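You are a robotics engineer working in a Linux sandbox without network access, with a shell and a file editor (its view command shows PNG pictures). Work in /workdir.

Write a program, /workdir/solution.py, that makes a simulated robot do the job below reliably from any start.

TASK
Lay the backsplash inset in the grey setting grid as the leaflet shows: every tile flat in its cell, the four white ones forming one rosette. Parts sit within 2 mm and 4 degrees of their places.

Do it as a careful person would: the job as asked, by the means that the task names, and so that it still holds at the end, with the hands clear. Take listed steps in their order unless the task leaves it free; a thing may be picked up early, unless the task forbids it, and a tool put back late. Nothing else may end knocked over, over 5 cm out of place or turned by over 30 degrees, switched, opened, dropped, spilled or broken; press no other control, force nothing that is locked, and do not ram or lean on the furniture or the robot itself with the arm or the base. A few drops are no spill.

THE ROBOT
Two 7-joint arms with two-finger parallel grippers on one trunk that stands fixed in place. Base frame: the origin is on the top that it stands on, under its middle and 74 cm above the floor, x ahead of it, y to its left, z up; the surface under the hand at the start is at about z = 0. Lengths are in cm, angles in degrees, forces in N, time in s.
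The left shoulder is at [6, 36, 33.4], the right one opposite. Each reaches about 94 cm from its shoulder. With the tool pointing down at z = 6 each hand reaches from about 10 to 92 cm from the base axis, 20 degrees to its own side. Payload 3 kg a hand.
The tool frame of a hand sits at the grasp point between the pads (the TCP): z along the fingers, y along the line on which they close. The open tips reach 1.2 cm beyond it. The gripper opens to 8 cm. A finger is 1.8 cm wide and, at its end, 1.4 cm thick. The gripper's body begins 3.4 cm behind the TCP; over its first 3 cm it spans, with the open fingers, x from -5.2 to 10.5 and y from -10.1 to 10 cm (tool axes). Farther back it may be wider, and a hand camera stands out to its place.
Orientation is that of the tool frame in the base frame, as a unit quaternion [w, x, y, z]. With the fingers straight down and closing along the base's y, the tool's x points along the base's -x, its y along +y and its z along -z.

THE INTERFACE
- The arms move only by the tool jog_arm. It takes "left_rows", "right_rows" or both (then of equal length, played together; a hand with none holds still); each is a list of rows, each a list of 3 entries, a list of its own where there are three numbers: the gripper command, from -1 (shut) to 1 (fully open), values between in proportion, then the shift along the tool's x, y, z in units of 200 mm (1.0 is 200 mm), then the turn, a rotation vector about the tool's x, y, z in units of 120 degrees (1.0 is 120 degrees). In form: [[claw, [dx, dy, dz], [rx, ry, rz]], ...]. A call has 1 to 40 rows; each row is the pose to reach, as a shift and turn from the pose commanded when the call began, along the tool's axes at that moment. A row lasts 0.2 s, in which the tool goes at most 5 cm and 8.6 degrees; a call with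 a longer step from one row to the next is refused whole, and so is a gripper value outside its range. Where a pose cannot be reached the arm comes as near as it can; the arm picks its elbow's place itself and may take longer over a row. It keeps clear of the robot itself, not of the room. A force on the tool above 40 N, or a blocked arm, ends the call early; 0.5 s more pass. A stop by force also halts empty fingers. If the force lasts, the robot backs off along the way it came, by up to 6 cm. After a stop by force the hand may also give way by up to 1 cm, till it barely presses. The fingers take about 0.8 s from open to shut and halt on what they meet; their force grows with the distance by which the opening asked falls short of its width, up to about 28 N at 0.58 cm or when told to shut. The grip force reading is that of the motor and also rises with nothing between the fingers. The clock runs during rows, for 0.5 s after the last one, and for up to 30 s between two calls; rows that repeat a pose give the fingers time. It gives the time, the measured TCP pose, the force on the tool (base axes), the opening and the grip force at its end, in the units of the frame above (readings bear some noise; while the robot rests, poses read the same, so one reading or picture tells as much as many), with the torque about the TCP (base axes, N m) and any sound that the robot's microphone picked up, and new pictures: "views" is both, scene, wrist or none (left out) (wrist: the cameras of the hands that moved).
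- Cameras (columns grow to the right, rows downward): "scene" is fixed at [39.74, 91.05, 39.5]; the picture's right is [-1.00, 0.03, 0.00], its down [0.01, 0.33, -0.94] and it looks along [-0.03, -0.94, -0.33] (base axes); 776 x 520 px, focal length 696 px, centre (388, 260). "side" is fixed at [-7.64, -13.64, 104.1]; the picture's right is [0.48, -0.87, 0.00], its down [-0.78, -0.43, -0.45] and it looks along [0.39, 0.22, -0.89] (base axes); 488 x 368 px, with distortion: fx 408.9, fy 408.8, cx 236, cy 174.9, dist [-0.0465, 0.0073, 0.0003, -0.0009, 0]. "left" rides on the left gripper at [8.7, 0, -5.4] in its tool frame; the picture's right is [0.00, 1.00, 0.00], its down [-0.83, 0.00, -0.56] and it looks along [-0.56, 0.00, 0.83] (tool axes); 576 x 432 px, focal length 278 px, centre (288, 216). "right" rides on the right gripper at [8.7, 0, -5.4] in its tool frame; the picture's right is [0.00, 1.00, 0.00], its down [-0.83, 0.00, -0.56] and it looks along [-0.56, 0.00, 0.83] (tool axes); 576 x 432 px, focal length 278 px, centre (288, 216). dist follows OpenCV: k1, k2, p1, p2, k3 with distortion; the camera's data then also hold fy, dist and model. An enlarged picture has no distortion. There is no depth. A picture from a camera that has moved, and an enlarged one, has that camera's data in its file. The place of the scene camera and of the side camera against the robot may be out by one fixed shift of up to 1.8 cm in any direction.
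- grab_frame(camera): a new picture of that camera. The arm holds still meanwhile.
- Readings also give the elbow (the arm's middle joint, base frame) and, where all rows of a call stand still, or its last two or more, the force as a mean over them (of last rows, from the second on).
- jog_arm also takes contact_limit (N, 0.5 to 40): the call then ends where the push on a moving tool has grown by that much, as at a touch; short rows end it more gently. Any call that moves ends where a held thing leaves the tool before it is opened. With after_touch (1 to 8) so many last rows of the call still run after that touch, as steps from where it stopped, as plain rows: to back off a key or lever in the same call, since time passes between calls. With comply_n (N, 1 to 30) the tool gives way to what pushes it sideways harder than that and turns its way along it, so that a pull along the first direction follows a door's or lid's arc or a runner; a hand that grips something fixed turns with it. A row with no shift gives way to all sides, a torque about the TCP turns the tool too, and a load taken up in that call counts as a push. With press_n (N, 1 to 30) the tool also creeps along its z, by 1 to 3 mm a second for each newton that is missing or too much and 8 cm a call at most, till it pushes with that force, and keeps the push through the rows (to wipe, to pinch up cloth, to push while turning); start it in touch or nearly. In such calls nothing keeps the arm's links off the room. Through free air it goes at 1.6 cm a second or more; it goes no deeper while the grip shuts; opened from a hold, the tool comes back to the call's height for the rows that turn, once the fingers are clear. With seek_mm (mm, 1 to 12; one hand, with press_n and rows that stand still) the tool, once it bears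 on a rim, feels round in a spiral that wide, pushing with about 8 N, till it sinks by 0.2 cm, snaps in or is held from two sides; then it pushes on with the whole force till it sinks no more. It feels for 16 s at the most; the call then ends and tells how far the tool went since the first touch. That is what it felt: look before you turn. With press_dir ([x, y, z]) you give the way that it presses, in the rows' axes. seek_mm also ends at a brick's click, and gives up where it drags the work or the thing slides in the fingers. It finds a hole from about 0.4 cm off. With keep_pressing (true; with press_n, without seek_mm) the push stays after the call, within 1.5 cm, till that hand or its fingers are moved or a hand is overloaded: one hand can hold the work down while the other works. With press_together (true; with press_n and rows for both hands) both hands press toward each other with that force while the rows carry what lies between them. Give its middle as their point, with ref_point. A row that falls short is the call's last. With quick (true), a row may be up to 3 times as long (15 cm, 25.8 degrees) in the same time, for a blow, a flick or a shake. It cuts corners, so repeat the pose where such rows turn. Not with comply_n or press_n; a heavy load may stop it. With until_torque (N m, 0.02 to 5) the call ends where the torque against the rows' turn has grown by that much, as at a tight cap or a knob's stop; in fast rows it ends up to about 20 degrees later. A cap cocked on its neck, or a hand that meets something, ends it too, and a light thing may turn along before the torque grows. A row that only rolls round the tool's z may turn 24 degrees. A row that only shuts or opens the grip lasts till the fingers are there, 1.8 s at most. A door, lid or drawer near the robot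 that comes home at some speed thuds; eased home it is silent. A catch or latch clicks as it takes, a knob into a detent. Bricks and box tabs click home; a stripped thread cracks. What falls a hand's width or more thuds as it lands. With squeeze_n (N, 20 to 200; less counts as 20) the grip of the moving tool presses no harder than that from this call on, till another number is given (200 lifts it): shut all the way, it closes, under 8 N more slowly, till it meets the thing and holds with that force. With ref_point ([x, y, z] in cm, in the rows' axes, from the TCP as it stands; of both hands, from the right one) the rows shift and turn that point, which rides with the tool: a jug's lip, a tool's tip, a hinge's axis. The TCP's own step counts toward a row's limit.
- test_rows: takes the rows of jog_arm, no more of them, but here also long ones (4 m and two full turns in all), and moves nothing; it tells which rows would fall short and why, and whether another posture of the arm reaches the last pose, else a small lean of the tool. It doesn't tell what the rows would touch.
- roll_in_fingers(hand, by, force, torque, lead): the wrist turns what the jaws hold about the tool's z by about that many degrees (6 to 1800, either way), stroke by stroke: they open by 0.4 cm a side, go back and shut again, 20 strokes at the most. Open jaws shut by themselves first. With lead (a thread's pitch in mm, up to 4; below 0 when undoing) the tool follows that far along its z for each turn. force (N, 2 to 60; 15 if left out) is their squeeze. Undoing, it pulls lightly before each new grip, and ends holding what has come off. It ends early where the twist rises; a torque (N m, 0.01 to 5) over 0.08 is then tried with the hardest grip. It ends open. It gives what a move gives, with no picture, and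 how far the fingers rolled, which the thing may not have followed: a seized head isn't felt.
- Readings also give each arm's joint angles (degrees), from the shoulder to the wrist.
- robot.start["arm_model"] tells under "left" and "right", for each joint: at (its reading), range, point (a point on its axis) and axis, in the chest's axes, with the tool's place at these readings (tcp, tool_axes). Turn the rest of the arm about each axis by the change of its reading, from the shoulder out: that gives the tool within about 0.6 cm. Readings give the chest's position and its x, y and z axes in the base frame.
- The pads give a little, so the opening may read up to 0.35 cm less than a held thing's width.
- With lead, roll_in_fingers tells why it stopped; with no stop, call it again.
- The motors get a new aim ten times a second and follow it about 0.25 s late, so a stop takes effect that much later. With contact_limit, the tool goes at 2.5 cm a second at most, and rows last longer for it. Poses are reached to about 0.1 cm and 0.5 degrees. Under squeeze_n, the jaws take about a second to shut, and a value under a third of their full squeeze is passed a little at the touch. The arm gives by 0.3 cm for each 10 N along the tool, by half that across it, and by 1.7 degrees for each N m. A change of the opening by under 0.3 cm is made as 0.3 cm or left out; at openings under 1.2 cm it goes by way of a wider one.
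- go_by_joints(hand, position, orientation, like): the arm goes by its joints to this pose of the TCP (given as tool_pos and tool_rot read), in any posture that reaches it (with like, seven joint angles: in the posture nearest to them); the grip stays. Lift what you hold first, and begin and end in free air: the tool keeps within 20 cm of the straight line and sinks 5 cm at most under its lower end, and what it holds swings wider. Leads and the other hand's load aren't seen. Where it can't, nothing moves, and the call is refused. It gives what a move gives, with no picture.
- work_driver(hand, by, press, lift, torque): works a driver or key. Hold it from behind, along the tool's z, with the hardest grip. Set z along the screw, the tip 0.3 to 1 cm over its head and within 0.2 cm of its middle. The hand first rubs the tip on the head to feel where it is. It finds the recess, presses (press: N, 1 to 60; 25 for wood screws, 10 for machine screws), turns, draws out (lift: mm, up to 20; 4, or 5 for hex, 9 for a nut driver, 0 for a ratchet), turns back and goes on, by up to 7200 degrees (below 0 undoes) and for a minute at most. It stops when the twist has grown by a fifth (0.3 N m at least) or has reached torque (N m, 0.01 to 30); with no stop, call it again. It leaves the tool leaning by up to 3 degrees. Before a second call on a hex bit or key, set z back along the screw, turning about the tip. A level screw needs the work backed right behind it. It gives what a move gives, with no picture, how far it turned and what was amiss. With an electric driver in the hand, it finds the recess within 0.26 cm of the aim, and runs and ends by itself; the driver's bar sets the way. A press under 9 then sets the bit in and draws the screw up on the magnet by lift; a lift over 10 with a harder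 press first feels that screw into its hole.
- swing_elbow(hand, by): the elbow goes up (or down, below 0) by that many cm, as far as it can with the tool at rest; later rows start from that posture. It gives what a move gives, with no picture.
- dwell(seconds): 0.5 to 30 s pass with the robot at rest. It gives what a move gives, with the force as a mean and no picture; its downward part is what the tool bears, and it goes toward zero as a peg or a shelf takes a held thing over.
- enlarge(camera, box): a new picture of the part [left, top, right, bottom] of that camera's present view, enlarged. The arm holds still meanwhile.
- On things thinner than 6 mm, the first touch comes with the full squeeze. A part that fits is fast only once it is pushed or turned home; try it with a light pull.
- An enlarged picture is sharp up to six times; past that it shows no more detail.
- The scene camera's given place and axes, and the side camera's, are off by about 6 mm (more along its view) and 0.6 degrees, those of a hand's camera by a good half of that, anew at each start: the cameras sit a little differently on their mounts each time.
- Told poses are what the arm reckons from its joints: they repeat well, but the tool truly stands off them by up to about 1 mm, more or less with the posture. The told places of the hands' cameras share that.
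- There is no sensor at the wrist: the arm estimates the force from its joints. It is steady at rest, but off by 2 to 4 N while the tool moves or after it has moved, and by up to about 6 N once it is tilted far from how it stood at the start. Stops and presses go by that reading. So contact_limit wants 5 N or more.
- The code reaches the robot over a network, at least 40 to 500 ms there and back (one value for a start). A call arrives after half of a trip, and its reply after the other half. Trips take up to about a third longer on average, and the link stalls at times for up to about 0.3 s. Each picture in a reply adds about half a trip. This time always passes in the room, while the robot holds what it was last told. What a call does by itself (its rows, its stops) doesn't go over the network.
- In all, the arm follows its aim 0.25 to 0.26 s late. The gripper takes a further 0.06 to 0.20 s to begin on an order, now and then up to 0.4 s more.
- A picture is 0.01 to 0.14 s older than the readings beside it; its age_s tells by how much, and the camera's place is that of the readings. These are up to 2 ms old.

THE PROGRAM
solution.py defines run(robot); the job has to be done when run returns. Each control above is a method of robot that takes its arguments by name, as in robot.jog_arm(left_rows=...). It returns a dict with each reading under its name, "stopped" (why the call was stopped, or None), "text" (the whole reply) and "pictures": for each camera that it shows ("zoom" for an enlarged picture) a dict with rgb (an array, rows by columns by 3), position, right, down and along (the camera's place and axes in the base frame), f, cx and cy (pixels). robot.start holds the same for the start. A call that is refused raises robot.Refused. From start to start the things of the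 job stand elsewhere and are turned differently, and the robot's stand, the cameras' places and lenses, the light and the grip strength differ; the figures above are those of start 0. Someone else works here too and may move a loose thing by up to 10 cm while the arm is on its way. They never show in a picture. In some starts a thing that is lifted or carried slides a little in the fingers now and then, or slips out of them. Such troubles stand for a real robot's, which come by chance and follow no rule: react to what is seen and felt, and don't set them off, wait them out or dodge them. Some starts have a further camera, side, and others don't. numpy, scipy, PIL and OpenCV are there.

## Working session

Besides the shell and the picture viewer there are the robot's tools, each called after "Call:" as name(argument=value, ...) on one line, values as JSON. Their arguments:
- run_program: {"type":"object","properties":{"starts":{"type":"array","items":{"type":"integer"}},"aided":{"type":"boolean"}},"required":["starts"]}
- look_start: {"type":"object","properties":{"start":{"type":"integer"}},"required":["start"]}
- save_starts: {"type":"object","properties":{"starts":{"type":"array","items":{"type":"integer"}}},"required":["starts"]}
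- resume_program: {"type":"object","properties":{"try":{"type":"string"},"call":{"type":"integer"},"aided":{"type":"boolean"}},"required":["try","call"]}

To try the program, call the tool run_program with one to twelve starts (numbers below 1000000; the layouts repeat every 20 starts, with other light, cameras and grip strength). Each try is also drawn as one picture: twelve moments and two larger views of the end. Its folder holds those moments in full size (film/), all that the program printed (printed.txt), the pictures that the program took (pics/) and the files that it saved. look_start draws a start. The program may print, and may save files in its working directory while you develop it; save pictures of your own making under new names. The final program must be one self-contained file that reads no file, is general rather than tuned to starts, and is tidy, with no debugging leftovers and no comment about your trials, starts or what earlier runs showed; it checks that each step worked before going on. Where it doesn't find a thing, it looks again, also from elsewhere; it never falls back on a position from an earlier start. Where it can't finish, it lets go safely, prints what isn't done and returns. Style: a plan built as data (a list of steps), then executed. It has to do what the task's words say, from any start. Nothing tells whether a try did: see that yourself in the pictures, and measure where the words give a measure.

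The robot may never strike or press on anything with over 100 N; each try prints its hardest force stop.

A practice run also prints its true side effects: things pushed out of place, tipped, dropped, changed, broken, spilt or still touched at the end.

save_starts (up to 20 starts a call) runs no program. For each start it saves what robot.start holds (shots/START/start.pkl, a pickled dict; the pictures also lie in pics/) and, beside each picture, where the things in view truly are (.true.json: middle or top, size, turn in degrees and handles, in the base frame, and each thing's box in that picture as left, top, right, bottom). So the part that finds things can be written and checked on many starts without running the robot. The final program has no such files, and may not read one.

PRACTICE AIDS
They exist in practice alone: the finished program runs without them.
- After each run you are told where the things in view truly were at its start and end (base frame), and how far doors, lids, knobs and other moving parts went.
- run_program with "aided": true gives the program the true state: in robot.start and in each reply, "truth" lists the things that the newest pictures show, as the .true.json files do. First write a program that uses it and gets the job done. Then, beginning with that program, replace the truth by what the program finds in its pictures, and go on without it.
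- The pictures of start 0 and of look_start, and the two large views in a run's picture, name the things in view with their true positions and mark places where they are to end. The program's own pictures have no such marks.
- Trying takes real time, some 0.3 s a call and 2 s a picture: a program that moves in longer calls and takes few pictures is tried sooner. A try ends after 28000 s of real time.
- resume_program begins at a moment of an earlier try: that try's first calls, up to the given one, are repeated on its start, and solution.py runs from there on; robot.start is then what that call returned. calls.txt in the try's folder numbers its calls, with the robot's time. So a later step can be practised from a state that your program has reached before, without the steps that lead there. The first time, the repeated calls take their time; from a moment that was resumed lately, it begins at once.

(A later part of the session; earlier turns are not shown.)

```bash
cd /workdir && ls && wc -l src/*.py && cat build.sh && cat src/a_base.py src/b_grid.py
```

```text
an.py
build.sh
calib_an.py
calib_an2.py
data
dev.py
drop.py
exp1.py
exp2.py
exp3.py
exp4.py
hooks.py
lg.sh
lib0.py
mkstate.py
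mont.py
pics
runs
shots
solution.py
src
start0
t_cal.py
t_cal2.py
t_col.py
t_det.py
t_draw.py
t_hold.py
t_leaf.py
t_leafpat.py
t_plan.py
t_seat.py
t_sight.py
t_slide.py
t_stray.py
t_v.py
tmp
  261 src/a_base.py
   90 src/b_grid.py
  218 src/c_parts.py
   28 src/d_leaflet.py
  119 src/e_arm.py
  195 src/f_table.py
  220 src/g_plan.py
  508 src/h_job.py
 1639 total
#!/bin/bash
cd /workdir; cat src/*.py "$@" > solution.py; python3 -c "import ast;ast.parse(open('solution.py').read())"; python3 -m pyflakes solution.py 2>/dev/null; wc -l solution.py
"""Lay the backsplash inset: rosette, blue and yellow border, red corners, green trims.

Lengths are in cm, angles in degrees.  Poses are 4 x 4 matrices in the base frame; a part's
frame lies in the middle of its underside with x along its length.
"""
import itertools
from dataclasses import dataclass, replace
from functools import lru_cache

import cv2
import numpy as np
from scipy import ndimage
from scipy.optimize import linprog
from scipy.spatial.transform import Rotation

# The kit.
SIZE = {"rosette": (4.8, 4.8, 1.0), "blue": (4.8, 2.4, 1.0), "yellow": (4.8, 2.4, 1.0),
        "red": (2.4, 2.4, 1.0), "trim": (17.2, 1.4, 1.6)}
PERIOD = {"rosette": 360, "blue": 180, "yellow": 180, "red": 90, "trim": 180}
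CELL = {"rosette": (2.575, 2.575, 0), "blue": (6.525, -2.575, 90), "yellow": (6.525, 2.575, 90),
        "red": (6.525, 6.525, 0), "trim": (8.775, 0.875, 90)}
FOOT, EDGE_RADIUS = 0.35, 0.12
RIBS = (5.15, 7.9, 9.65)
LEAFLET_WIDTH, LEAFLET_SLOPE = 42.1, 60.0
FRAME_HALF, FRAME_Z, FLOOR_Z, RIB_Z = 11.7, 1.2, 1.5, 1.95

# The robot.
SIDE = {"left": 1, "right": -1}
OTHER = {"left": "right", "right": "left"}
BASE = {"left": np.array([6.0, 36.0]), "right": np.array([6.0, -36.0])}
SHOULDER_Z, BASE_FOOT, POST_RADIUS = 33.4, np.array([7.4, 9.7]), 5.0
BASE_KEEP_OFF, POST_KEEP_OFF = 10.8, 8.0
TABLE_EDGE = 41.9
NEXT_JOB = ((0, -37.6, 3.8), (0, -43.5, 7.5), (48, -43.5, 30))
SEATED = 0.13
TIP, LET_GO, CARRY_Z, HUB = 1.22, 0.7, 3.8, (27.0, 0.0)
CAMERA_AT = np.array([8.7, 0.0, -5.35])
CAMERA_AXES = np.array([[0.0, -0.827, -0.5622], [1.0, 0.0, 0.0], [0.0, -0.5622, 0.827]])


# ---------------------------------------------------------------- geometry

def pose(position=(0, 0, 0), rotation=None):
    result = np.eye(4)
    result[:3, 3] = position
    if rotation is not None:
        result[:3, :3] = rotation
    return result


def turn(axis, angle):
    return Rotation.from_euler(axis, angle, degrees=True).as_matrix()


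def flat_pose(x, y, z, yaw):
    return pose((x, y, z), turn("z", yaw))


def nudge(vector):
    """The pose of a shift and a rotation vector."""
    return pose(vector[:3], Rotation.from_rotvec(vector[3:6], degrees=True).as_matrix())


def shifted(frame, shift):
    return pose(frame[:3, 3] + shift, frame[:3, :3])


def raised(frame, z):
    return shifted(frame, (0, 0, z - frame[2, 3]))


def inverse(frame):
    return np.linalg.inv(frame)


def apply(frame, points):
    return np.asarray(points, float) @ frame[:3, :3].T + frame[:3, 3]


def wrap(angle, period=360):
    return (angle + period / 2) % period - period / 2


def heading(vector):
    return np.degrees(np.arctan2(vector[1], vector[0]))


def direction(angle):
    return np.array([np.cos(np.radians(angle)), np.sin(np.radians(angle)), 0.0])


def yaw_of(frame):
    return heading(frame[:2, 0])


def tilt_of(frame):
    return np.degrees(np.arccos(np.clip(frame[2, 2], -1, 1)))


def apart(a, b):
    """Level distance between two poses."""
    return np.linalg.norm(a[:2, 3] - b[:2, 3])


def angle_between(a, b):
    return np.degrees(Rotation.from_matrix(a[:3, :3].T @ b[:3, :3]).magnitude())


def tool_axes(yaw=0.0, tilt=0.0):
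    """Fingers down; at yaw 0 the camera is on the robot's side, and tilt raises it."""
    return turn("z", yaw) @ turn("y", tilt) @ np.diag([-1.0, 1.0, -1.0])


def tool_yaw(frame):
    return wrap(heading(frame[:2, 1]) - 90)


def box_points(low, high, step=None):
    """The corners of a box, or a lattice through it."""
    counts = [2 if step is None else int(np.ceil((b - a) / step)) + 1 for a, b in zip(low, high)]
    axes = [np.linspace(a, b, n) for a, b, n in zip(low, high, counts)]
    return np.stack(np.meshgrid(*axes, indexing="ij"), -1).reshape(-1, 3)


def block_points(size, step=None):
    """Points of a block that stands on the origin."""
    length, width, height = size
    return box_points((-length / 2, -width / 2, 0), (length / 2, width / 2, height), step)


def finger_boxes(opening):
    """Pads and shanks of both fingers in the tool frame."""
    half = opening / 2
    boxes = []
    for side in (1, -1):
        boxes.append(((-0.92, side * half, -0.65), (0.92, side * (half + 1.45), TIP)))
        boxes.append(((-1.1, side * (half + 0.7), -3.4), (1.1, side * (half + 2.7), -0.6)))
    return [(np.minimum(a, b), np.maximum(a, b)) for a, b in boxes]


# ---------------------------------------------------------------- pictures

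class View:
    """A picture of a hand's camera, with the camera's pose corrected by its mount."""

    def __init__(self, picture, tcp, opening, mount):
        self.rgb = picture["rgb"].astype(np.float32)
        self.f = picture["f"]
        self.centre = np.array([picture["cx"], picture["cy"]])
        axes = Rotation.from_matrix(np.stack([picture["right"], picture["down"], picture["along"]], 1))
        self.tool = pose(tcp, (axes * Rotation.from_matrix(CAMERA_AXES).inv()).as_matrix())
        self.told = pose(apply(self.tool, CAMERA_AT), axes.as_matrix())
        self.opening = opening
        self.remount(mount)

    def remount(self, mount):
        self.frame = self.told @ nudge(mount)
        self.eye = self.frame[:3, 3]
        self.clear = np.zeros(self.rgb.shape[:2], np.uint8)
        self.clear[3:-3, 3:-3] = 1
        for low, high in finger_boxes(self.opening) + [((-2.3, -10, -6), (2.3, 10, -3.4))]:
            self.cover(apply(self.tool, box_points(np.subtract(low, 0.08), np.add(high, 0.08))))

    def cover(self, points):
        """Mark what lies behind the hull of these points as hidden."""
        depth = (points - self.eye) @ self.frame[:3, 2]
        if depth.min() > 0.2:
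            hull = cv2.convexHull(np.round(self.project(points)).astype(np.int32))
            cv2.fillConvexPoly(self.clear, hull, 0)

    def project(self, points, frame=None):
        frame = self.frame if frame is None else frame
        local = (np.asarray(points) - frame[:3, 3]) @ frame[:3, :3]
        return self.centre + self.f * local[..., :2] / np.maximum(local[..., 2:], 0.05)

    def sample(self, pixels, image=None):
        image = self.rgb if image is None else image
        grid = np.clip(pixels - 0.5, -9, 9999).astype(np.float32)
        grid = grid.reshape(len(grid), -1, 2)
        values = cv2.remap(image, grid[..., 0], grid[..., 1], cv2.INTER_LINEAR)
        return values.reshape(pixels.shape[:-1] + image.shape[2:])

    def shows(self, pixels):
        return self.sample(pixels, self.clear.astype(np.float32)) > 0.99

    def scale(self, point):
        """Pixels a cm at this point."""
        return self.f / np.linalg.norm(point - self.eye)


class Chart:
    """A level patch of the table as a raster: rows run along x and columns along y."""

    def __init__(self, centre, half, step):
        self.step = step
        self.origin = np.asarray(centre[:2], float) - half
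        count = np.round(2 * np.broadcast_to(half, 2) / step).astype(int) + 1
        cells = np.stack(np.meshgrid(*map(np.arange, count), indexing="ij"), -1)
        self.xy = self.origin + cells * step

    def render(self, view, z):
        pixels = view.project(np.dstack([self.xy, np.full(self.xy.shape[:2], z)]))
        return view.sample(pixels), view.shows(pixels)

    def hidden(self, view, z, bodies):
        """Where these bodies, each given by its corners, show in the render of the level z."""
        mask = np.zeros(self.xy.shape[:2], np.uint8)
        for rays in (corners - view.eye for corners in bodies):
            cells = ((view.eye + rays * (z - view.eye[2]) / rays[:, 2:])[:, :2] - self.origin) / self.step
            cv2.fillConvexPoly(mask, cv2.convexHull(np.round(cells[:, ::-1]).astype(np.int32)), 1)
        return mask

    def stamp(self, length, width, yaw, reach, middle=(0, 0)):
        """A turned rectangle with soft edges, in a raster that spans reach each way."""
        span = np.arange(-round(reach / self.step), round(reach / self.step) + 1) * self.step
        local = np.stack(np.meshgrid(span, span, indexing="ij"), -1) @ turn("z", yaw)[:2, :2]
        inside = np.min(np.array([length, width]) / 2 - np.abs(local - middle), -1)
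        return np.clip(inside / self.step + 0.5, 0, 1).astype(np.float32)


def peak(response, at):
    """Place (between the samples) and height of the peak at this sample of each row."""
    at = np.clip(at, 1, response.shape[1] - 2)
    rows = np.arange(len(at))
    before, top, after = response[rows, at - 1], response[rows, at], response[rows, at + 1]
    offset = 0.5 * (before - after) / np.minimum(before - 2 * top + after, -1e-9)
    return at + np.clip(offset, -0.5, 0.5), np.where(top >= np.maximum(before, after), top, 0)


def robust_fit(misses, x, expected, spread, scale, rounds=5):
    """Least squares in which misses beyond scale count little and x keeps near what is expected."""
    x, hold = np.array(x, float), 1 / np.square(spread)
    for _ in range(rounds):
        miss = misses(x)
        slope = np.stack([misses(x + step) - miss for step in np.eye(len(x)) * 1e-3], 1) / 1e-3
        weighted = slope.T / (1 + (miss / scale) ** 2) / (4 * scale) ** 2
        x -= np.linalg.solve(weighted @ slope + np.diag(hold), weighted @ miss + hold * (x - expected))
    return x


def along_lines(lines, step, least=1):
    """Points along line segments, with their directions."""
    points, ways = [], []
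    for start, end in lines:
        way = np.subtract(end, start)
        count = max(int(np.linalg.norm(way) / step), least)
        points.append(start + np.outer((np.arange(count) + 0.5) / count, way))
        ways.append(np.tile(way / np.linalg.norm(way), (count, 1)))
    return np.concatenate(points), np.concatenate(ways)


def cross_profiles(view, points, ways, offsets):
    """The picture's colours across model lines, at these offsets in pixels."""
    pixels = view.project(points)
    tangent = view.project(points + 0.02 * ways) - pixels
    tangent /= np.linalg.norm(tangent, axis=1, keepdims=True) + 1e-9
    normal = np.stack([-tangent[:, 1], tangent[:, 0]], 1)
    across = pixels[:, None] + normal[:, None] * offsets[None, :, None]
    colours = view.sample(across[:, :, None] + tangent[:, None, None] * np.arange(-2, 3)[:, None])
    return pixels, normal, colours.mean(2)


# ---------------------------------------------------------------- the grid

def rib_lines():
    inner, border, outer = RIBS
    quarter = [((inner, -border, 0), (inner, border, 0)), ((border, -border, 0), (border, outer, 0)),
               ((outer, -outer, 0), (outer, outer, 0)), ((0, 0, 0), (border, 0, 0))]
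    return [np.array(line) @ turn("z", 90 * k).T + (0, 0, RIB_Z) for k in range(4) for line in quarter]


RIB_POINTS, RIB_WAYS = along_lines(rib_lines(), 0.4)


def spot_grid(view):
    """The rough pose of the grey square in its wooden frame, or None."""
    chart = Chart((35, 0), (30, 40), 0.25)
    colour, shown = chart.render(view, FLOOR_Z)
    warmth = (colour[..., 0] - colour[..., 2]) / (colour[..., 0] + colour[..., 2] + 10)
    warmth = np.where(shown, warmth, np.median(warmth[shown])).astype(np.float32)
    best = (0.6, None)
    for yaw in np.arange(-45, 45, 1.5):
        whole = chart.stamp(2 * FRAME_HALF, 2 * FRAME_HALF, yaw, 17)
        grey = chart.stamp(2 * RIBS[2], 2 * RIBS[2], yaw, 17)
        pattern = whole * grey.sum() / whole.sum() - grey
        mean, square, match = (cv2.filter2D(image, -1, kernel) for image, kernel in
                               ((warmth, whole), (warmth ** 2, whole), (warmth, pattern)))
        spread = np.maximum(square - mean ** 2 / whole.sum(), 1.0)
        score = match / np.sqrt(spread * (pattern ** 2).sum())
        at = np.unravel_index(score.argmax(), score.shape)
        if score[at] > best[0]:
            best = (score[at], flat_pose(*chart.xy[at], 0, yaw))
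    return best[1]


def rib_ridges(view, grid, reach):
    """How much each rib point looks like a bright line at offsets up to reach (cm)."""
    points, ways = apply(grid, RIB_POINTS), RIB_WAYS @ grid[:3, :3].T
    across = np.cross(ways, (0, 0, 1))
    span = reach * view.scale(grid[:3, 3]) * 1.5 + 4
    offsets = np.arange(-span, span, 0.25)
    pixels, normal, colours = cross_profiles(view, points, ways, offsets)
    gain = ((view.project(points + 0.01 * across) - pixels) * normal).sum(1) / 0.01
    ridge = -ndimage.gaussian_filter1d(colours.mean(2), 3.5, axis=1, order=2) * 3.5 ** 2
    ridge /= ndimage.uniform_filter1d(colours.mean(2), 25, axis=1) + 20
    limit = np.minimum(np.maximum(reach * np.abs(gain), 1.5), span - 3)
    shown = np.all([view.shows(pixels + k * normal * (limit[:, None] + 2)) for k in (-1, 0, 1)], 0)
    ridge[(np.abs(offsets) > limit[:, None]) | ~shown[:, None]] = 0
    return pixels, normal, gain, offsets, np.maximum(ridge, 0), shown


def slide_onto_ribs(view, grid, reach=1.3):
    """The grid shifted to where its ribs best cover the picture's bright lines."""
    _, _, gain, offsets, ridge, _ = rib_ridges(view, grid, reach)
    across = np.cross(RIB_WAYS, (0, 0, 1))
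    shifts = np.arange(-reach, reach, 0.03)
    found = [0.0, 0.0, 0.0]
    for axis in (0, 1):
        votes = sum(np.interp(shifts * across[i, axis] * gain[i], offsets, np.minimum(ridge[i], 0.08))
                    for i in np.flatnonzero(np.abs(across[:, axis]) > 0.5))
        found[axis] = shifts[ndimage.gaussian_filter1d(votes, 4).argmax()]
    return grid @ pose(found)


def rib_marks(view, grid, reach):
    """Rib points that are found in the picture: their numbers, pixels and normals."""
    pixels, normal, _, offsets, ridge, shown = rib_ridges(view, grid, reach)
    at, height = peak(ridge, ridge.argmax(1))
    found = np.flatnonzero(height > 0.03)
    offset = np.interp(at, np.arange(len(offsets)), offsets)
    return found, (pixels + normal * offset[:, None])[found], normal[found], shown.sum()


def calibrate(views, grid, mount):
    """Fit the camera's mount and the grid's pose to pictures of the empty grid.

    Also returns the share of the ribs in view that the fit explains.
    """
    def misses(x):
        points = apply(flat_pose(x[6], x[7], 0, x[8]), RIB_POINTS)
        return np.concatenate([((view.project(points[found], view.told @ nudge(x)) - pixels) * normal).sum(1)
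                               for view, (found, pixels, normal, _) in zip(views, marks)])

    x = np.r_[mount, grid[:2, 3], yaw_of(grid)]
    for reach, scale in ((0.55, 1.5), (0.3, 0.8), (0.15, 0.5), (0.1, 0.4)):
        marks = [rib_marks(view, slide_onto_ribs(view, grid) if reach > 0.5 else grid, reach) for view in views]
        x = robust_fit(misses, x, np.r_[np.zeros(6), x[6:]], (0.25, 0.25, 0.6, 0.4, 0.4, 0.4, 2, 2, 3), scale)
        grid = flat_pose(x[6], x[7], 0, x[8])
        for view in views:
            view.remount(x[:6])
    return grid, x[:6], np.sum(np.abs(misses(x)) < 0.8) / max(sum(mark[3] for mark in marks), 1)
```

```bash
cd /workdir && cat src/c_parts.py src/d_leaflet.py
```

```text
# ---------------------------------------------------------------- the parts

# How far a first guess at a pose may be off, in shifts and turns.
FLAT = (0.5, 0.5, 0.01, 0.01, 0.01, 8)
ASKEW = (0.7, 0.7, 0.4, 7, 7, 8)


@dataclass(eq=False)
class Part:
    """A part that has toppled is rolled by 90 (its glaze faces the frame's y) or 180; its frame stays upright."""
    kind: str
    frame: np.ndarray
    laid: bool = False
    rolled: int = 0

    @property
    def size(self):
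        length, width, height = SIZE[self.kind]
        return (length, height, width) if self.rolled == 90 else (length, width, height)

    @property
    def astray(self):
        """Whether a loose part lies in any other way than face up on the bare table."""
        return not self.laid and (self.frame[2, 3] > 0.3 or self.rolled > 0)

    def points(self, step=None):
        return apply(self.frame, block_points(self.size, step))


def arc(radius, start=0, end=90, count=13):
    return np.array([radius * direction(angle)[:2] for angle in np.linspace(start, end, count)])


def rosette_print():
    """Outlines of the blue ring and petals on a white tile; the rosette's heart is at -x, -y."""
    petal = np.array([(1.06, 0), (2.29, 0.48), (3.42, 0), (2.29, -0.48)])
    blue = [np.vstack([arc(4.19), arc(3.62)[::-1]])] + [petal @ turn("z", a)[:2, :2].T for a in (15, 45, 75)]
    return [shape - 2.24 for shape in blue]


def sections(kind):
    """The glazed body seen along x and along y: corners (across, z), each with its edge's half length."""
    length, width, height = SIZE[kind]
    if kind == "trim":
        profile = np.vstack([arc(0.7, 0, 180) + (0, 0.9), [(-0.7, 0.05), (0.7, 0.05)]])
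        ends = [(side * (length / 2 - inset), z, half) for side in (1, -1)
                for inset, z, half in ((0, 0.05, 0.5), (0, 0.9, 0.0), (0.0, height, 0.1))]
        return np.c_[profile, np.full(len(profile), length / 2 - 0.3)], np.array(ends)
    corner = arc(EDGE_RADIUS, count=5)
    return [np.array([(side * (across / 2 - EDGE_RADIUS + a), z, along / 2 - 0.25) for side in (1, -1)
                      for a, z in [(a, height - EDGE_RADIUS + b) for a, b in corner] + [(EDGE_RADIUS, FOOT)]])
            for across, along in ((width, length), (length, width))]


def outline(kind, eye):
    """The lines that bound the part's glaze, as seen from this point of its own frame."""
    lines = []
    for along, section in enumerate(sections(kind)):
        rays = section[:, :2] - (eye[1 - along], eye[2])
        angles = wrap(np.degrees(np.arctan2(rays[:, 1], rays[:, 0])) - heading(rays.mean(0)))
        for across, z, half in section[[angles.argmin(), angles.argmax()]]:
            if half > 0 and (kind != "rosette" or z > 0.6):
                lines.append([np.insert([across, z], along, end) for end in (-half, half)])
    if kind == "rosette":
        for shape in rosette_print():
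            corners = np.c_[shape, np.ones(len(shape))]
            lines += [(0.85 * a + 0.15 * b, 0.15 * a + 0.85 * b) for a, b in zip(corners, np.roll(corners, -1, 0))]
    return lines


@dataclass
class Marks:
    points: np.ndarray
    lengthwise: np.ndarray
    pixels: np.ndarray
    normals: np.ndarray
    found: np.ndarray


def edge_marks(view, kind, frame, reach, lowest=0.0):
    """Points of the part's outline that are in view, with the edge that the picture has near each."""
    points, ways = along_lines(outline(kind, apply(inverse(frame), view.eye)), 0.2, 8 if kind == "trim" else 1)
    lengthwise = np.abs(ways[:, 0]) > 0.7
    placed, ways = apply(frame, points), ways @ frame[:3, :3].T
    inward = np.cross(apply(frame, (0, 0, 0.7)) - placed, ways)
    ways *= np.sign((inward * (placed - view.eye)).sum(1, keepdims=True))
    scale = view.f / np.linalg.norm(placed - view.eye, axis=1, keepdims=True)
    limit = np.maximum(reach * scale, 1.6)
    offsets = np.arange(-limit.max() - 4, limit.max() + 6, 0.25)
    pixels, normal, colours = cross_profiles(view, placed, ways, offsets)
    slope = ndimage.gaussian_filter1d(colours, 3, axis=1, order=1) * 7.5 / (colours.mean(1, keepdims=True) + 12)
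    edge = np.linalg.norm(slope - 0.7 * slope.mean(2, keepdims=True), axis=2)
    merit = edge * (edge == ndimage.maximum_filter1d(edge, 5, axis=1))
    if kind != "rosette":
        span = int(np.clip(0.15 * np.median(scale), 2, 10) * 4)
        further = np.roll(ndimage.maximum_filter1d(merit, span, axis=1), -span // 2 - 1, 1)
        gleam = (points[:, 2:] > 0.6) & (further > np.maximum(0.35 * merit, 0.08))
        glaze = np.roll(ndimage.uniform_filter1d(glaze_likeness(kind, colours), 8, axis=1), -12, 1)
        merit = merit * np.where(gleam, 0.3, 1) * (1 - 0.8 * glaze)
    at, height = peak(edge, (merit * np.exp(-(offsets / limit) ** 4)).argmax(1))
    offset = np.interp(at, np.arange(len(offsets)), offsets)[:, None]
    shown = np.all([view.shows(pixels + k * normal * np.minimum(limit + 1, 3)) for k in (-1, 0, 1)], 0)
    shown &= points[:, 2] >= lowest
    return Marks(*(column[shown] for column in (points, lengthwise, pixels + normal * offset, normal, height > 0.05)))


def fit_part(kind, frame, views, spread, reaches=(0.45, 0.25, 0.12), lowest=0.0):
    """The part's pose that fits the pictures best, and the share of its outline that they bear out.

    The spread tells how far each shift and turn may be off.  Edges under the lowest height are left out.
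    """
    def misses(x):
        moved = frame @ nudge(x)
        return np.concatenate([((view.project(apply(moved, mark.points)) - mark.pixels) * mark.normals).sum(1) / scale
                               for view, mark, scale in zip(views, marks, scales)])

    views = [view for view in views if view.shows(view.project(apply(frame, block_points(SIZE[kind], 1.5)))).any()]
    if not views:
        return frame, 0.0
    scales = [view.scale(frame[:3, 3]) for view in views]
    x = np.zeros(6)
    for reach in reaches:
        marks = [edge_marks(view, kind, frame @ nudge(x), reach, lowest) for view in views]
        x = robust_fit(lambda x: misses(x)[np.concatenate([mark.found for mark in marks])], x, 0, spread, reach / 4)
    slack = np.concatenate([np.full(len(mark.found), max(1 / scale, 0.06)) for mark, scale in zip(marks, scales)])
    good = np.concatenate([mark.found for mark in marks]) & (np.abs(misses(x)) < slack)
    lengthwise = np.concatenate([mark.lengthwise for mark in marks])
    shares = [good[group].mean() for group in (lengthwise, ~lengthwise) if group.sum() > 5]
    return frame @ nudge(x), min(shares, default=0.0)


def glaze_likeness(kind, colour):
    """How much each colour looks like this kind's glaze, from 0 to 1; for a rosette, like its print."""
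    def ramp(value, none, full):
        return np.clip((value - none) / (full - none), 0, 1)

    red, green, blue = np.moveaxis(np.log(colour + 8), -1, 0)
    coolness = blue - red
    greenness = green - red - 0.465 * coolness
    if kind == "rosette":
        return ndimage.gaussian_filter(red, 6) - red
    if kind == "blue":
        return ramp(coolness, -0.15, 0.15) * ramp(greenness, 0.03, -0.03)
    if kind == "yellow":
        return ramp(greenness, 0.08, 0.2) * ramp(coolness, -0.3, -0.5) * ramp(green - red, 0.08, 0.02)
    if kind == "red":
        return ramp(greenness, -0.06, -0.16) * ramp(coolness, -0.1, -0.3)
    return ramp(greenness, 0.03, 0.1) * ramp(coolness, -0.5, -0.35) * ramp(green, np.log(170), np.log(120))


def print_stamp(chart, yaw):
    reach = round(3.2 / chart.step)
    fine = np.zeros((8 * (2 * reach + 1),) * 2, np.uint8)
    for shape in rosette_print():
        corners = (shape @ turn("z", yaw)[:2, :2].T / chart.step + reach + 0.5) * 8 - 0.5
        cv2.fillPoly(fine, [np.round(corners[:, ::-1]).astype(np.int32)], 255)
    return cv2.resize(fine, None, fx=1 / 8, fy=1 / 8, interpolation=cv2.INTER_AREA).astype(np.float32) / 255


def match(part, chart, likeness, paleness):
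    """How well a part that lies and is turned like this one would explain the colours at each place."""
    def total(image, kernel):
        return cv2.filter2D(image, -1, kernel, borderType=cv2.BORDER_REPLICATE)

    def patch(along, across, middle=(0, 0)):
        return chart.stamp(along, across, yaw, np.hypot(length, width) / 2 + 0.9, middle)

    def contrast(image, face, rim, share=1.0):
        return total(image, face / face.sum() - share * rim / rim.sum())

    (length, width, _), yaw = part.size, yaw_of(part.frame)
    face = patch(length, width)
    if part.rolled == 180:
        sides = [patch(length + 0.6, width, (way, 0)) - face for way in (0.3, -0.3)]
        sides += [patch(length, width + 0.6, (0, way)) - face for way in (0.3, -0.3)]
        steps = [contrast(paleness, face, side) for side in sides]
        return np.minimum(np.mean(steps, 0) + np.min(steps, 0), 0.7 + 0.2 * np.mean(steps, 0))
    if part.rolled == 90:
        glaze, foot = patch(length, width - FOOT, (0, FOOT / 2)), patch(length, FOOT, (0, (FOOT - width) / 2))
        rim = patch(length + 1.2, width + 0.9)
        return contrast(likeness, glaze, rim - glaze, 0.6) + 0.3 * np.minimum(contrast(paleness, foot, rim - foot), 0.6)
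    if part.kind == "rosette":
        face, ink = chart.stamp(4.5, 4.5, yaw, 3.2), print_stamp(chart, yaw)
        pattern = ink - face * ink.sum() / face.sum()
        spread = total(likeness ** 2, face) - total(likeness, face) ** 2 / face.sum()
        return total(likeness, pattern) / np.sqrt(np.maximum(spread, 0.005 * face.sum()) * (pattern ** 2).sum())
    return contrast(likeness, face, patch(length + 1.2, width + 1.2) - face, 0.5)


def spot_parts(model, views, centre, half, known):
    """Parts that lie as the model does and at its height, apart from the known ones; each with a score."""
    chart = Chart(centre, half, 0.18)
    z, (length, width, height) = model.frame[2, 3], model.size
    top = z + (1.1 if model.kind == "trim" else height)
    likeness, paleness, count = 0, 0, 0
    for view in views:
        colour, shown = chart.render(view, top)
        weight = shown * (1 - 0.7 * chart.hidden(view, top, [part.points() for part in known]))
        pale = np.clip(colour.min(2), 0, 255).astype(np.uint8)
        likeness += weight * glaze_likeness(model.kind, colour)
        paleness += weight * np.log((pale + 8.0) / (cv2.medianBlur(pale, 61) + 8.0))
        count += shown
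    likeness, paleness = ((image / np.maximum(count, 1)).astype(np.float32) for image in (likeness, paleness))
    period = {0: PERIOD[model.kind], 90: 360, 180: 180}[model.rolled]
    turned = [replace(model, frame=flat_pose(0, 0, z, yaw))
              for yaw in np.arange(0, period, 2.5 if model.kind == "trim" else 7.5)]
    scores = np.stack([match(part, chart, likeness, paleness) for part in turned])
    best, found = scores.max(0), []
    if model.astray:
        best[ndimage.minimum_filter(count, 9) < 2] = 0
    while best.max() > (0.45 if model.kind == "rosette" else 0.3) and len(found) < 8:
        at = np.unravel_index(best.argmax(), best.shape)
        frame = shifted(turned[scores[:, at[0], at[1]].argmax()].frame, (*chart.xy[at], 0))
        found.append((best[at], replace(model, frame=frame)))
        local = np.abs((chart.xy - chart.xy[at]) @ frame[:2, :2])
        best[np.all(local < (0.8 * length, 0.75 * width), -1)] = 0
    return found

# ---------------------------------------------------------------- the leaflet's stand

def paperness(colour):
    red, green, blue = np.moveaxis(np.log(colour + 8), -1, 0)
    return green + 1.5 * np.minimum(green - red, -0.12)


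def spot_leaflet(views):
    """The pose of the middle of the leaflet's lower edge, x pointing away from the robot; or None."""
    chart = Chart((56, 0), np.array((16, 50)), 0.2)
    renders = [chart.render(view, 0) for view in views]
    count = sum(shown.astype(int) for _, shown in renders)
    paper = sum(paperness(colour) * shown for colour, shown in renders) / np.maximum(count, 1)
    paper = np.where(count > 0, paper, np.median(paper[count > 0])).astype(np.float32)
    span = np.arange(-130, 131) * chart.step
    best = (0.15, None)
    for yaw in np.arange(-20, 20.1, 0.5):
        ahead, aside = np.moveaxis(np.stack(np.meshgrid(span[70:-70], span, indexing="ij"), -1) @ turn("z", yaw)[:2, :2], -1, 0)
        beyond = np.abs(aside) - LEAFLET_WIDTH / 2
        inside = (beyond < 0) & (ahead > 0) & (ahead < 1)
        outside = ((beyond < 0) & (ahead < 0) & (ahead > -1)) | ((beyond > 0) & (beyond < 3) & (ahead > 0) & (ahead < 1))
        score = cv2.filter2D(paper, -1, inside / inside.sum() - outside / outside.sum())
        score[chart.xy[..., 0] < 46.5] = 0
        at = np.unravel_index(score.argmax(), score.shape)
        if score[at] > best[0]:
            best = (score[at], flat_pose(*chart.xy[at], 0, yaw) @ pose((-0.5, 0, 0)))
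    return best[1]
```

```bash
cd /workdir && cat src/e_arm.py src/f_table.py
```

```text
# ---------------------------------------------------------------- one arm

class Trouble(Exception):
    """A step that did not work as planned."""


def wrist_twist(hand, tool):
    """How far this pose turns the wrist from the middle of its range."""
    middle = heading(tool[:2, 3] - BASE[hand]) - 45 * SIDE[hand]
    return wrap(tool_yaw(tool) - middle)


def between(hand, start, end, step):
    """Poses on the straight way from start to end, turning the way round that the wrist allows."""
    swing = wrap(heading(end[:2, 3] - BASE[hand]) - heading(start[:2, 3] - BASE[hand]))
    spin = wrist_twist(hand, end) - wrist_twist(hand, start) + swing
    if abs(wrap(spin)) < 20:
        spin = wrap(spin)
    lean = Rotation.from_matrix(start[:3, :3].T @ turn("z", -spin) @ end[:3, :3]).as_rotvec()
    shift = end[:3, 3] - start[:3, 3]
    angle = abs(spin) + np.degrees(np.linalg.norm(lean))
    count = int(np.ceil(max(np.linalg.norm(shift) / step - 1e-6, angle / min(2.5 * step + 1, 8), 1)))
    return [pose(start[:3, 3] + shift * k, turn("z", spin * k) @ start[:3, :3] @ Rotation.from_rotvec(lean * k).as_matrix())
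            for k in np.arange(1, count + 1) / count]


class Arm:
    """One arm with its gripper and camera."""

    def __init__(self, robot, hand):
        self.robot, self.hand = robot, hand
        self.reading = robot.start
        self.aim = self.tool
        self.grip = 8.0
        self.mount = np.zeros(6)
        self.grid = None

    def read(self, name):
        return self.reading[f"{self.hand}_{name}"]

    @property
    def tool(self):
        return pose(self.read("tool_pos"), Rotation.from_quat(np.roll(self.read("tool_rot"), -1)).as_matrix())

    def path(self, goals, step=4.0):
        goals = [self.aim] + list(goals)
        return [p for start, end in zip(goals, goals[1:]) for p in between(self.hand, start, end, step)]

    def rows(self, poses):
        rows, last = [], np.zeros(3)
        for move in [inverse(self.aim) @ p for p in poses]:
            short = Rotation.from_matrix(move[:3, :3]).as_rotvec(degrees=True)
            long = short * (1 - 360 / max(np.linalg.norm(short), 1e-9))
            last = long if np.linalg.norm(last) > 90 and long @ last > 0 else short
            rows.append([self.grip / 4 - 1, (move[:3, 3] / 20).tolist(), (last / 120).tolist()])
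        return {f"{self.hand}_rows": rows}

    def reaches(self, goals):
        """Whether the arm can follow the straight ways through these poses."""
        poses = self.path(goals)
        keep = np.unique(np.round(np.linspace(len(poses) - 1, 0, 40)).astype(int))
        try:
            return "fall short" not in self.robot.test_rows(**self.rows([poses[i] for i in keep]))["text"]
        except self.robot.Refused:
            return False

    def play(self, poses, **options):
        """Send the poses as rows.  Returns why the arm stopped early, if it did."""
        for first in range(0, len(poses), 40):
            chunk = poses[first:first + 40]
            self.reading = self.robot.jog_arm(**self.rows(chunk), **options)
            if self.reading["stopped"]:
                self.aim = pose(self.tool[:3, 3], min([self.aim] + chunk, key=lambda p: np.linalg.norm(
                    p[:3, 3] - self.tool[:3, 3]) + 0.1 * angle_between(p, self.tool))[:3, :3])
                return self.reading["stopped"]
            self.aim = chunk[-1]
        return None

    def move(self, *goals, step=4.0):
        """Go through free air, and make sure that the tool has arrived."""
        for _ in range(2):
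            stopped = self.play(self.path(goals, step))
            if stopped:
                raise Trouble(f"the {self.hand} arm stopped: {stopped}")
            if np.linalg.norm(self.tool[:3, 3] - self.aim[:3, 3]) < 0.22 and angle_between(self.tool, self.aim) < 0.8:
                return
            self.aim, goals = self.tool, goals[-1:]
        raise Trouble(f"the {self.hand} arm fell short of its aim")

    def feel(self, goal, limit=7, step=0.3):
        """Creep toward the goal.  Returns whether the tool met something on the way."""
        start, way = self.aim[:3, 3], goal[:3, 3] - self.aim[:3, 3]
        stopped = self.play(self.path([goal], step), contact_limit=limit)
        if stopped and "line" in stopped:
            self.aim[:3, 3] = start + way * ((self.aim[:3, 3] - start) @ way) / max(way @ way, 1e-6)
        return bool(stopped)

    def settle(self, goal, step=0.2):
        """Creep on to the goal, making up for what the arm missed its last aim by."""
        miss = self.tool[:3, 3] - self.aim[:3, 3]
        twist = wrap(tool_yaw(self.tool) - tool_yaw(self.aim))
        return self.feel(pose(goal[:3, 3] - miss, turn("z", -twist) @ goal[:3, :3]), step=step)

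    def drag(self, goal, force=6):
        """Slide level toward the goal while pressing down lightly, and lift off."""
        self.play([self.aim] * 2 + self.path([raised(goal, self.aim[2, 3])], 0.12) + [raised(goal, self.aim[2, 3])] * 3,
                  press_n=force)
        self.aim = raised(self.aim, self.tool[2, 3])
        self.play(self.path([shifted(self.aim, (0, 0, 1.5))], 1))
        self.aim = raised(self.aim, self.tool[2, 3])

    def set_grip(self, opening):
        self.grip = opening
        self.play([self.aim] * 3)

    def look(self):
        self.play([self.aim], views="wrist")
        return View(self.reading["pictures"][self.hand], self.tool[:3, 3], self.read("opening"), self.mount)

# ---------------------------------------------------------------- what stands on the table

# Heights near which a part may come to lie: on the table, on its way up the frame, on laid tiles.
LEVELS = (0, 1.2, 2.4)


@lru_cache(maxsize=None)
def finger_points(opening):
    return np.concatenate([box_points(low, high, 0.5) for low, high in finger_boxes(opening)])


BODY_POINTS = np.concatenate([box_points(low, high, 1.7) for low, high in (
    ((-2.2, -10.1, -6), (2.2, 10.1, -3.4)), ((-3.1, -10, -10.4), (3.1, 10, -6)),
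    ((-5.3, -1.7, -8.5), (-2.7, 1.7, -5)), ((7.5, -2.2, -7), (9.4, 2.2, -3.4)),
    ((9.4, -2.2, -8), (10.6, 2.2, -4.9)), ((-4.5, -4.5, -22), (4.5, 4.5, -18)))])


def box_gap(points, frame, low, high):
    local = (points - frame[:3, 3]) @ frame[:3, :3]
    return np.linalg.norm(np.maximum(np.maximum(low - local, local - high), 0), axis=1).min(initial=99)


def part_gap(points, part):
    length, width, height = part.size
    return box_gap(points, part.frame, np.array([-length / 2, -width / 2, 0]), np.array([length / 2, width / 2, height]))


def covers(frame, size, points):
    """Which points lie over or under a rectangle of this size."""
    local = (points[:, :2] - frame[:2, 3]) @ turn("z", yaw_of(frame))[:2, :2]
    return np.all(2 * np.abs(local) < size, 1)


def arm_span(hand, tool):
    """The distance from the shoulder to the wrist."""
    flange = tool[:3, 3] - 21 * tool[:3, 2] - np.r_[BASE[hand], SHOULDER_Z]
    outward = flange - tool[:3, 2] * (flange @ tool[:3, 2])
    return np.linalg.norm(flange - 8.8 * outward / np.linalg.norm(outward))


def within_reach(hand, tool, slack=0.0):
    return 23.5 - slack < arm_span(hand, tool) < 70 + slack and abs(wrist_twist(hand, tool)) < 152 + 3 * slack


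def strain(hand, tool):
    """A cost for poses near the end of the arm's reach or of the wrist's range."""
    return 0.4 * max(abs(arm_span(hand, tool) - 48) - 18, 0) + (abs(wrist_twist(hand, tool)) / 125) ** 4


class Table:
    """The grid, the leaflet and the parts as last seen, and how much room they leave."""

    def __init__(self):
        self.grid = self.leaflet = None
        self.parts = []

    def loose(self, kind=None):
        return [part for part in self.parts if not part.laid and kind in (None, part.kind)]

    def missing(self, kind):
        return 4 - sum(part.kind == kind for part in self.parts)

    @property
    def strays(self):
        """The parts that have gone astray, the uppermost first."""
        return sorted((part for part in self.parts if part.astray), key=lambda part: -part.frame[2, 3])

    @property
    def complete(self):
        return not any(map(self.missing, SIZE))

    def filled(self, cell):
        return any(part.laid and apart(part.frame, cell) < 1 for part in self.parts)

    def update(self, views, centre, half, strays=False):
        """Find the loose parts in this patch of the table anew, and if asked also those that have gone astray."""
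        def in_sight(points):
            return np.all(np.abs(points[:, :2] - centre) < half) and np.any(
                [view.shows(view.project(points)) for view in views], 0).all()

        def still_there(part):
            frame, share = fit_part(part.kind, part.frame, views, FLAT)
            if share > 0.5 and apart(frame, part.frame) < 0.4:
                part.frame = frame
                return True
            return False

        def accept(least):
            for merit, part in sorted(sightings, key=lambda sighting: -sighting[0]):
                if merit > least and self.missing(part.kind) and self.has_room(part):
                    self.parts.append(part)

        self.parts = [part for part in self.parts if part.laid or not in_sight(part.points(1.5))
                      or not part.astray and still_there(part)]
        sightings = [sighting for kind in SIZE if self.missing(kind)
                     for sighting in self.face_up(kind, views, centre, half, LEVELS if strays else LEVELS[:1])]
        if strays:
            accept(1.4)
            sightings += [sighting for kind in SIZE if self.missing(kind) and kind != "trim"
                          for sighting in self.toppled(kind, views, centre, half)]
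        accept(1.0 if strays else 0.7)

    def face_up(self, kind, views, centre, half, levels):
        """What the pictures show that may be a part of this kind lying face up: merit and part."""
        known, sure = [part for part in self.parts if part.kind == kind], []
        for level in levels:
            for score, rough in spot_parts(Part(kind, pose((0, 0, level))), views, centre, half, known):
                if any(apart(rough.frame, frame) < 1.2 for frame in sure):
                    continue
                if level == 0:
                    frame, share = fit_part(kind, rough.frame, views, FLAT)
                    if share > 0.3:
                        yield score + share + 0.15, Part(kind, frame)
                    if share > 0.8:
                        sure.append(frame)
                        continue
                for guess in (rough.frame, self.resting(rough)) if len(levels) > 1 and score > 0.53 else ():
                    frame, share = fit_part(kind, guess, views, ASKEW, (0.8, 0.5, 0.25, 0.12))
                    part = Part(kind, frame)
                    if share > 0.45 and part.astray:
                        afloat = self.low_gap(part.points(0.5)) > 0.5
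                        yield score + share - 0.4 * afloat, part

    def toppled(self, kind, views, centre, half):
        """What the pictures show that may be a tile of this kind on its edge or face down: merit and part."""
        for rolled, level in itertools.product((90, 180), (0, FLOOR_Z, RIB_Z)):
            for score, part in spot_parts(Part(kind, pose((0, 0, level)), rolled=rolled), views, centre, half, self.parts):
                if (level > 0) == (self.heights(part.frame[None, :3, 3])[0] > 0):
                    yield 2 * score, part

    def has_room(self, new):
        """Whether a part can really be where it seems to be."""
        length, width, height = new.size
        core = apply(new.frame, block_points((length - 0.6, width - 0.6, 0), 0.5) + (0, 0, 0.7 * height))
        twins = [part for part in self.parts if part.kind == new.kind
                 and covers(part.frame, np.add(part.size[:2], 0.6), core).mean() > 0.85
                 and abs(wrap(yaw_of(part.frame) - yaw_of(new.frame), PERIOD[new.kind])) < 12]
        return not twins and self.gap(core) > 0 and self.borders(core) > -4

    def heights(self, points):
        """How high the things under these points reach."""
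        tops = [FRAME_Z * covers(self.grid, 2 * FRAME_HALF, points), RIB_Z * covers(self.grid, 2 * RIBS[2], points)]
        tops += [(part.frame[2, 3] + part.size[2]) * covers(part.frame, part.size[:2], points) for part in self.parts]
        return np.max(tops, 0)

    def resting(self, part):
        """The pose in which a part would come to rest if it were let down where it is."""
        foot = block_points((*part.size[:2], 0), 0.4)
        ground = self.heights(apply(part.frame, foot))
        along, across, z = linprog((0, 0, 1), -(foot + (0, 0, 1)), -ground, bounds=[(-0.5, 0.5)] * 2 + [(0, None)]).x
        return raised(part.frame, z) @ nudge((0, 0, 0, *np.degrees(np.arctan([across, -along])), 0))

    def borders(self, points):
        """How far these points lie inside the part of the table that belongs to this job."""
        return min(TABLE_EDGE - 1 - points[:, 1].max(), points[:, 1].min() - NEXT_JOB[0][1], points[:, 0].min() - 4)

    def scenery_gap(self, points):
        """Room to the leaflet and to the next job's things, less a margin."""
        x, y, z = points.T
        ahead, aside, _ = apply(inverse(self.leaflet), points).T
        slope = np.radians(LEAFLET_SLOPE)
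        leaflet = np.max([z * np.cos(slope) - ahead * np.sin(slope), np.abs(aside) - LEAFLET_WIDTH / 2, z - 28], 0)
        next_job = [np.max([y - right, near - x, z - top], 0).min() for near, right, top in NEXT_JOB]
        return min(leaflet.min() - 0.4, *next_job)

    def low_gap(self, points, ignore=()):
        """Room to the grid and to the parts."""
        points = points[points[:, 2] < 6]
        if not len(points):
            return 3.0
        gaps = [box_gap(points, self.grid, np.array([-half, -half, 0]), np.array([half, half, top]))
                for half, top in ((FRAME_HALF, FRAME_Z), (RIBS[2] + 0.2, RIB_Z))]
        middle = points[:, :2].mean(0)
        spread = np.linalg.norm(points[:, :2] - middle, axis=1).max() + 3
        gaps += [part_gap(points, part) for part in self.parts if part not in ignore
                 and np.linalg.norm(part.frame[:2, 3] - middle) < spread + part.size[0]]
        return min(*gaps, 3.0)

    def gap(self, points, ignore=()):
        """Room round a part at these points."""
        feet = [(np.linalg.norm((points[:, :2] - base) / BASE_FOOT, axis=1).min() - 1) * BASE_FOOT[0]
                for base in BASE.values()]
        post = np.linalg.norm(points[:, :2], axis=1).min() - POST_RADIUS
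        return min(*feet, post, self.scenery_gap(points), self.low_gap(points, ignore))

    def hand_gap(self, tool, opening, ignore=()):
        """Room round the hand, which has to keep further off the robot's own feet."""
        body, fingers = apply(tool, BODY_POINTS), apply(tool, finger_points(round(opening, 1)))
        points = np.concatenate([body, fingers])
        feet = [np.linalg.norm(points[:, :2] - base, axis=1).min() - BASE_KEEP_OFF for base in BASE.values()]
        room = min(*feet, np.linalg.norm(points[:, :2], axis=1).min() - POST_KEEP_OFF, self.scenery_gap(points))
        if room < 0 or points[:, 2].min() < 0.1:
            return min(room, points[:, 2].min() - 0.1)
        return min(room + 0.2, self.low_gap(fingers, ignore), self.low_gap(body, ignore) - 0.3)
```

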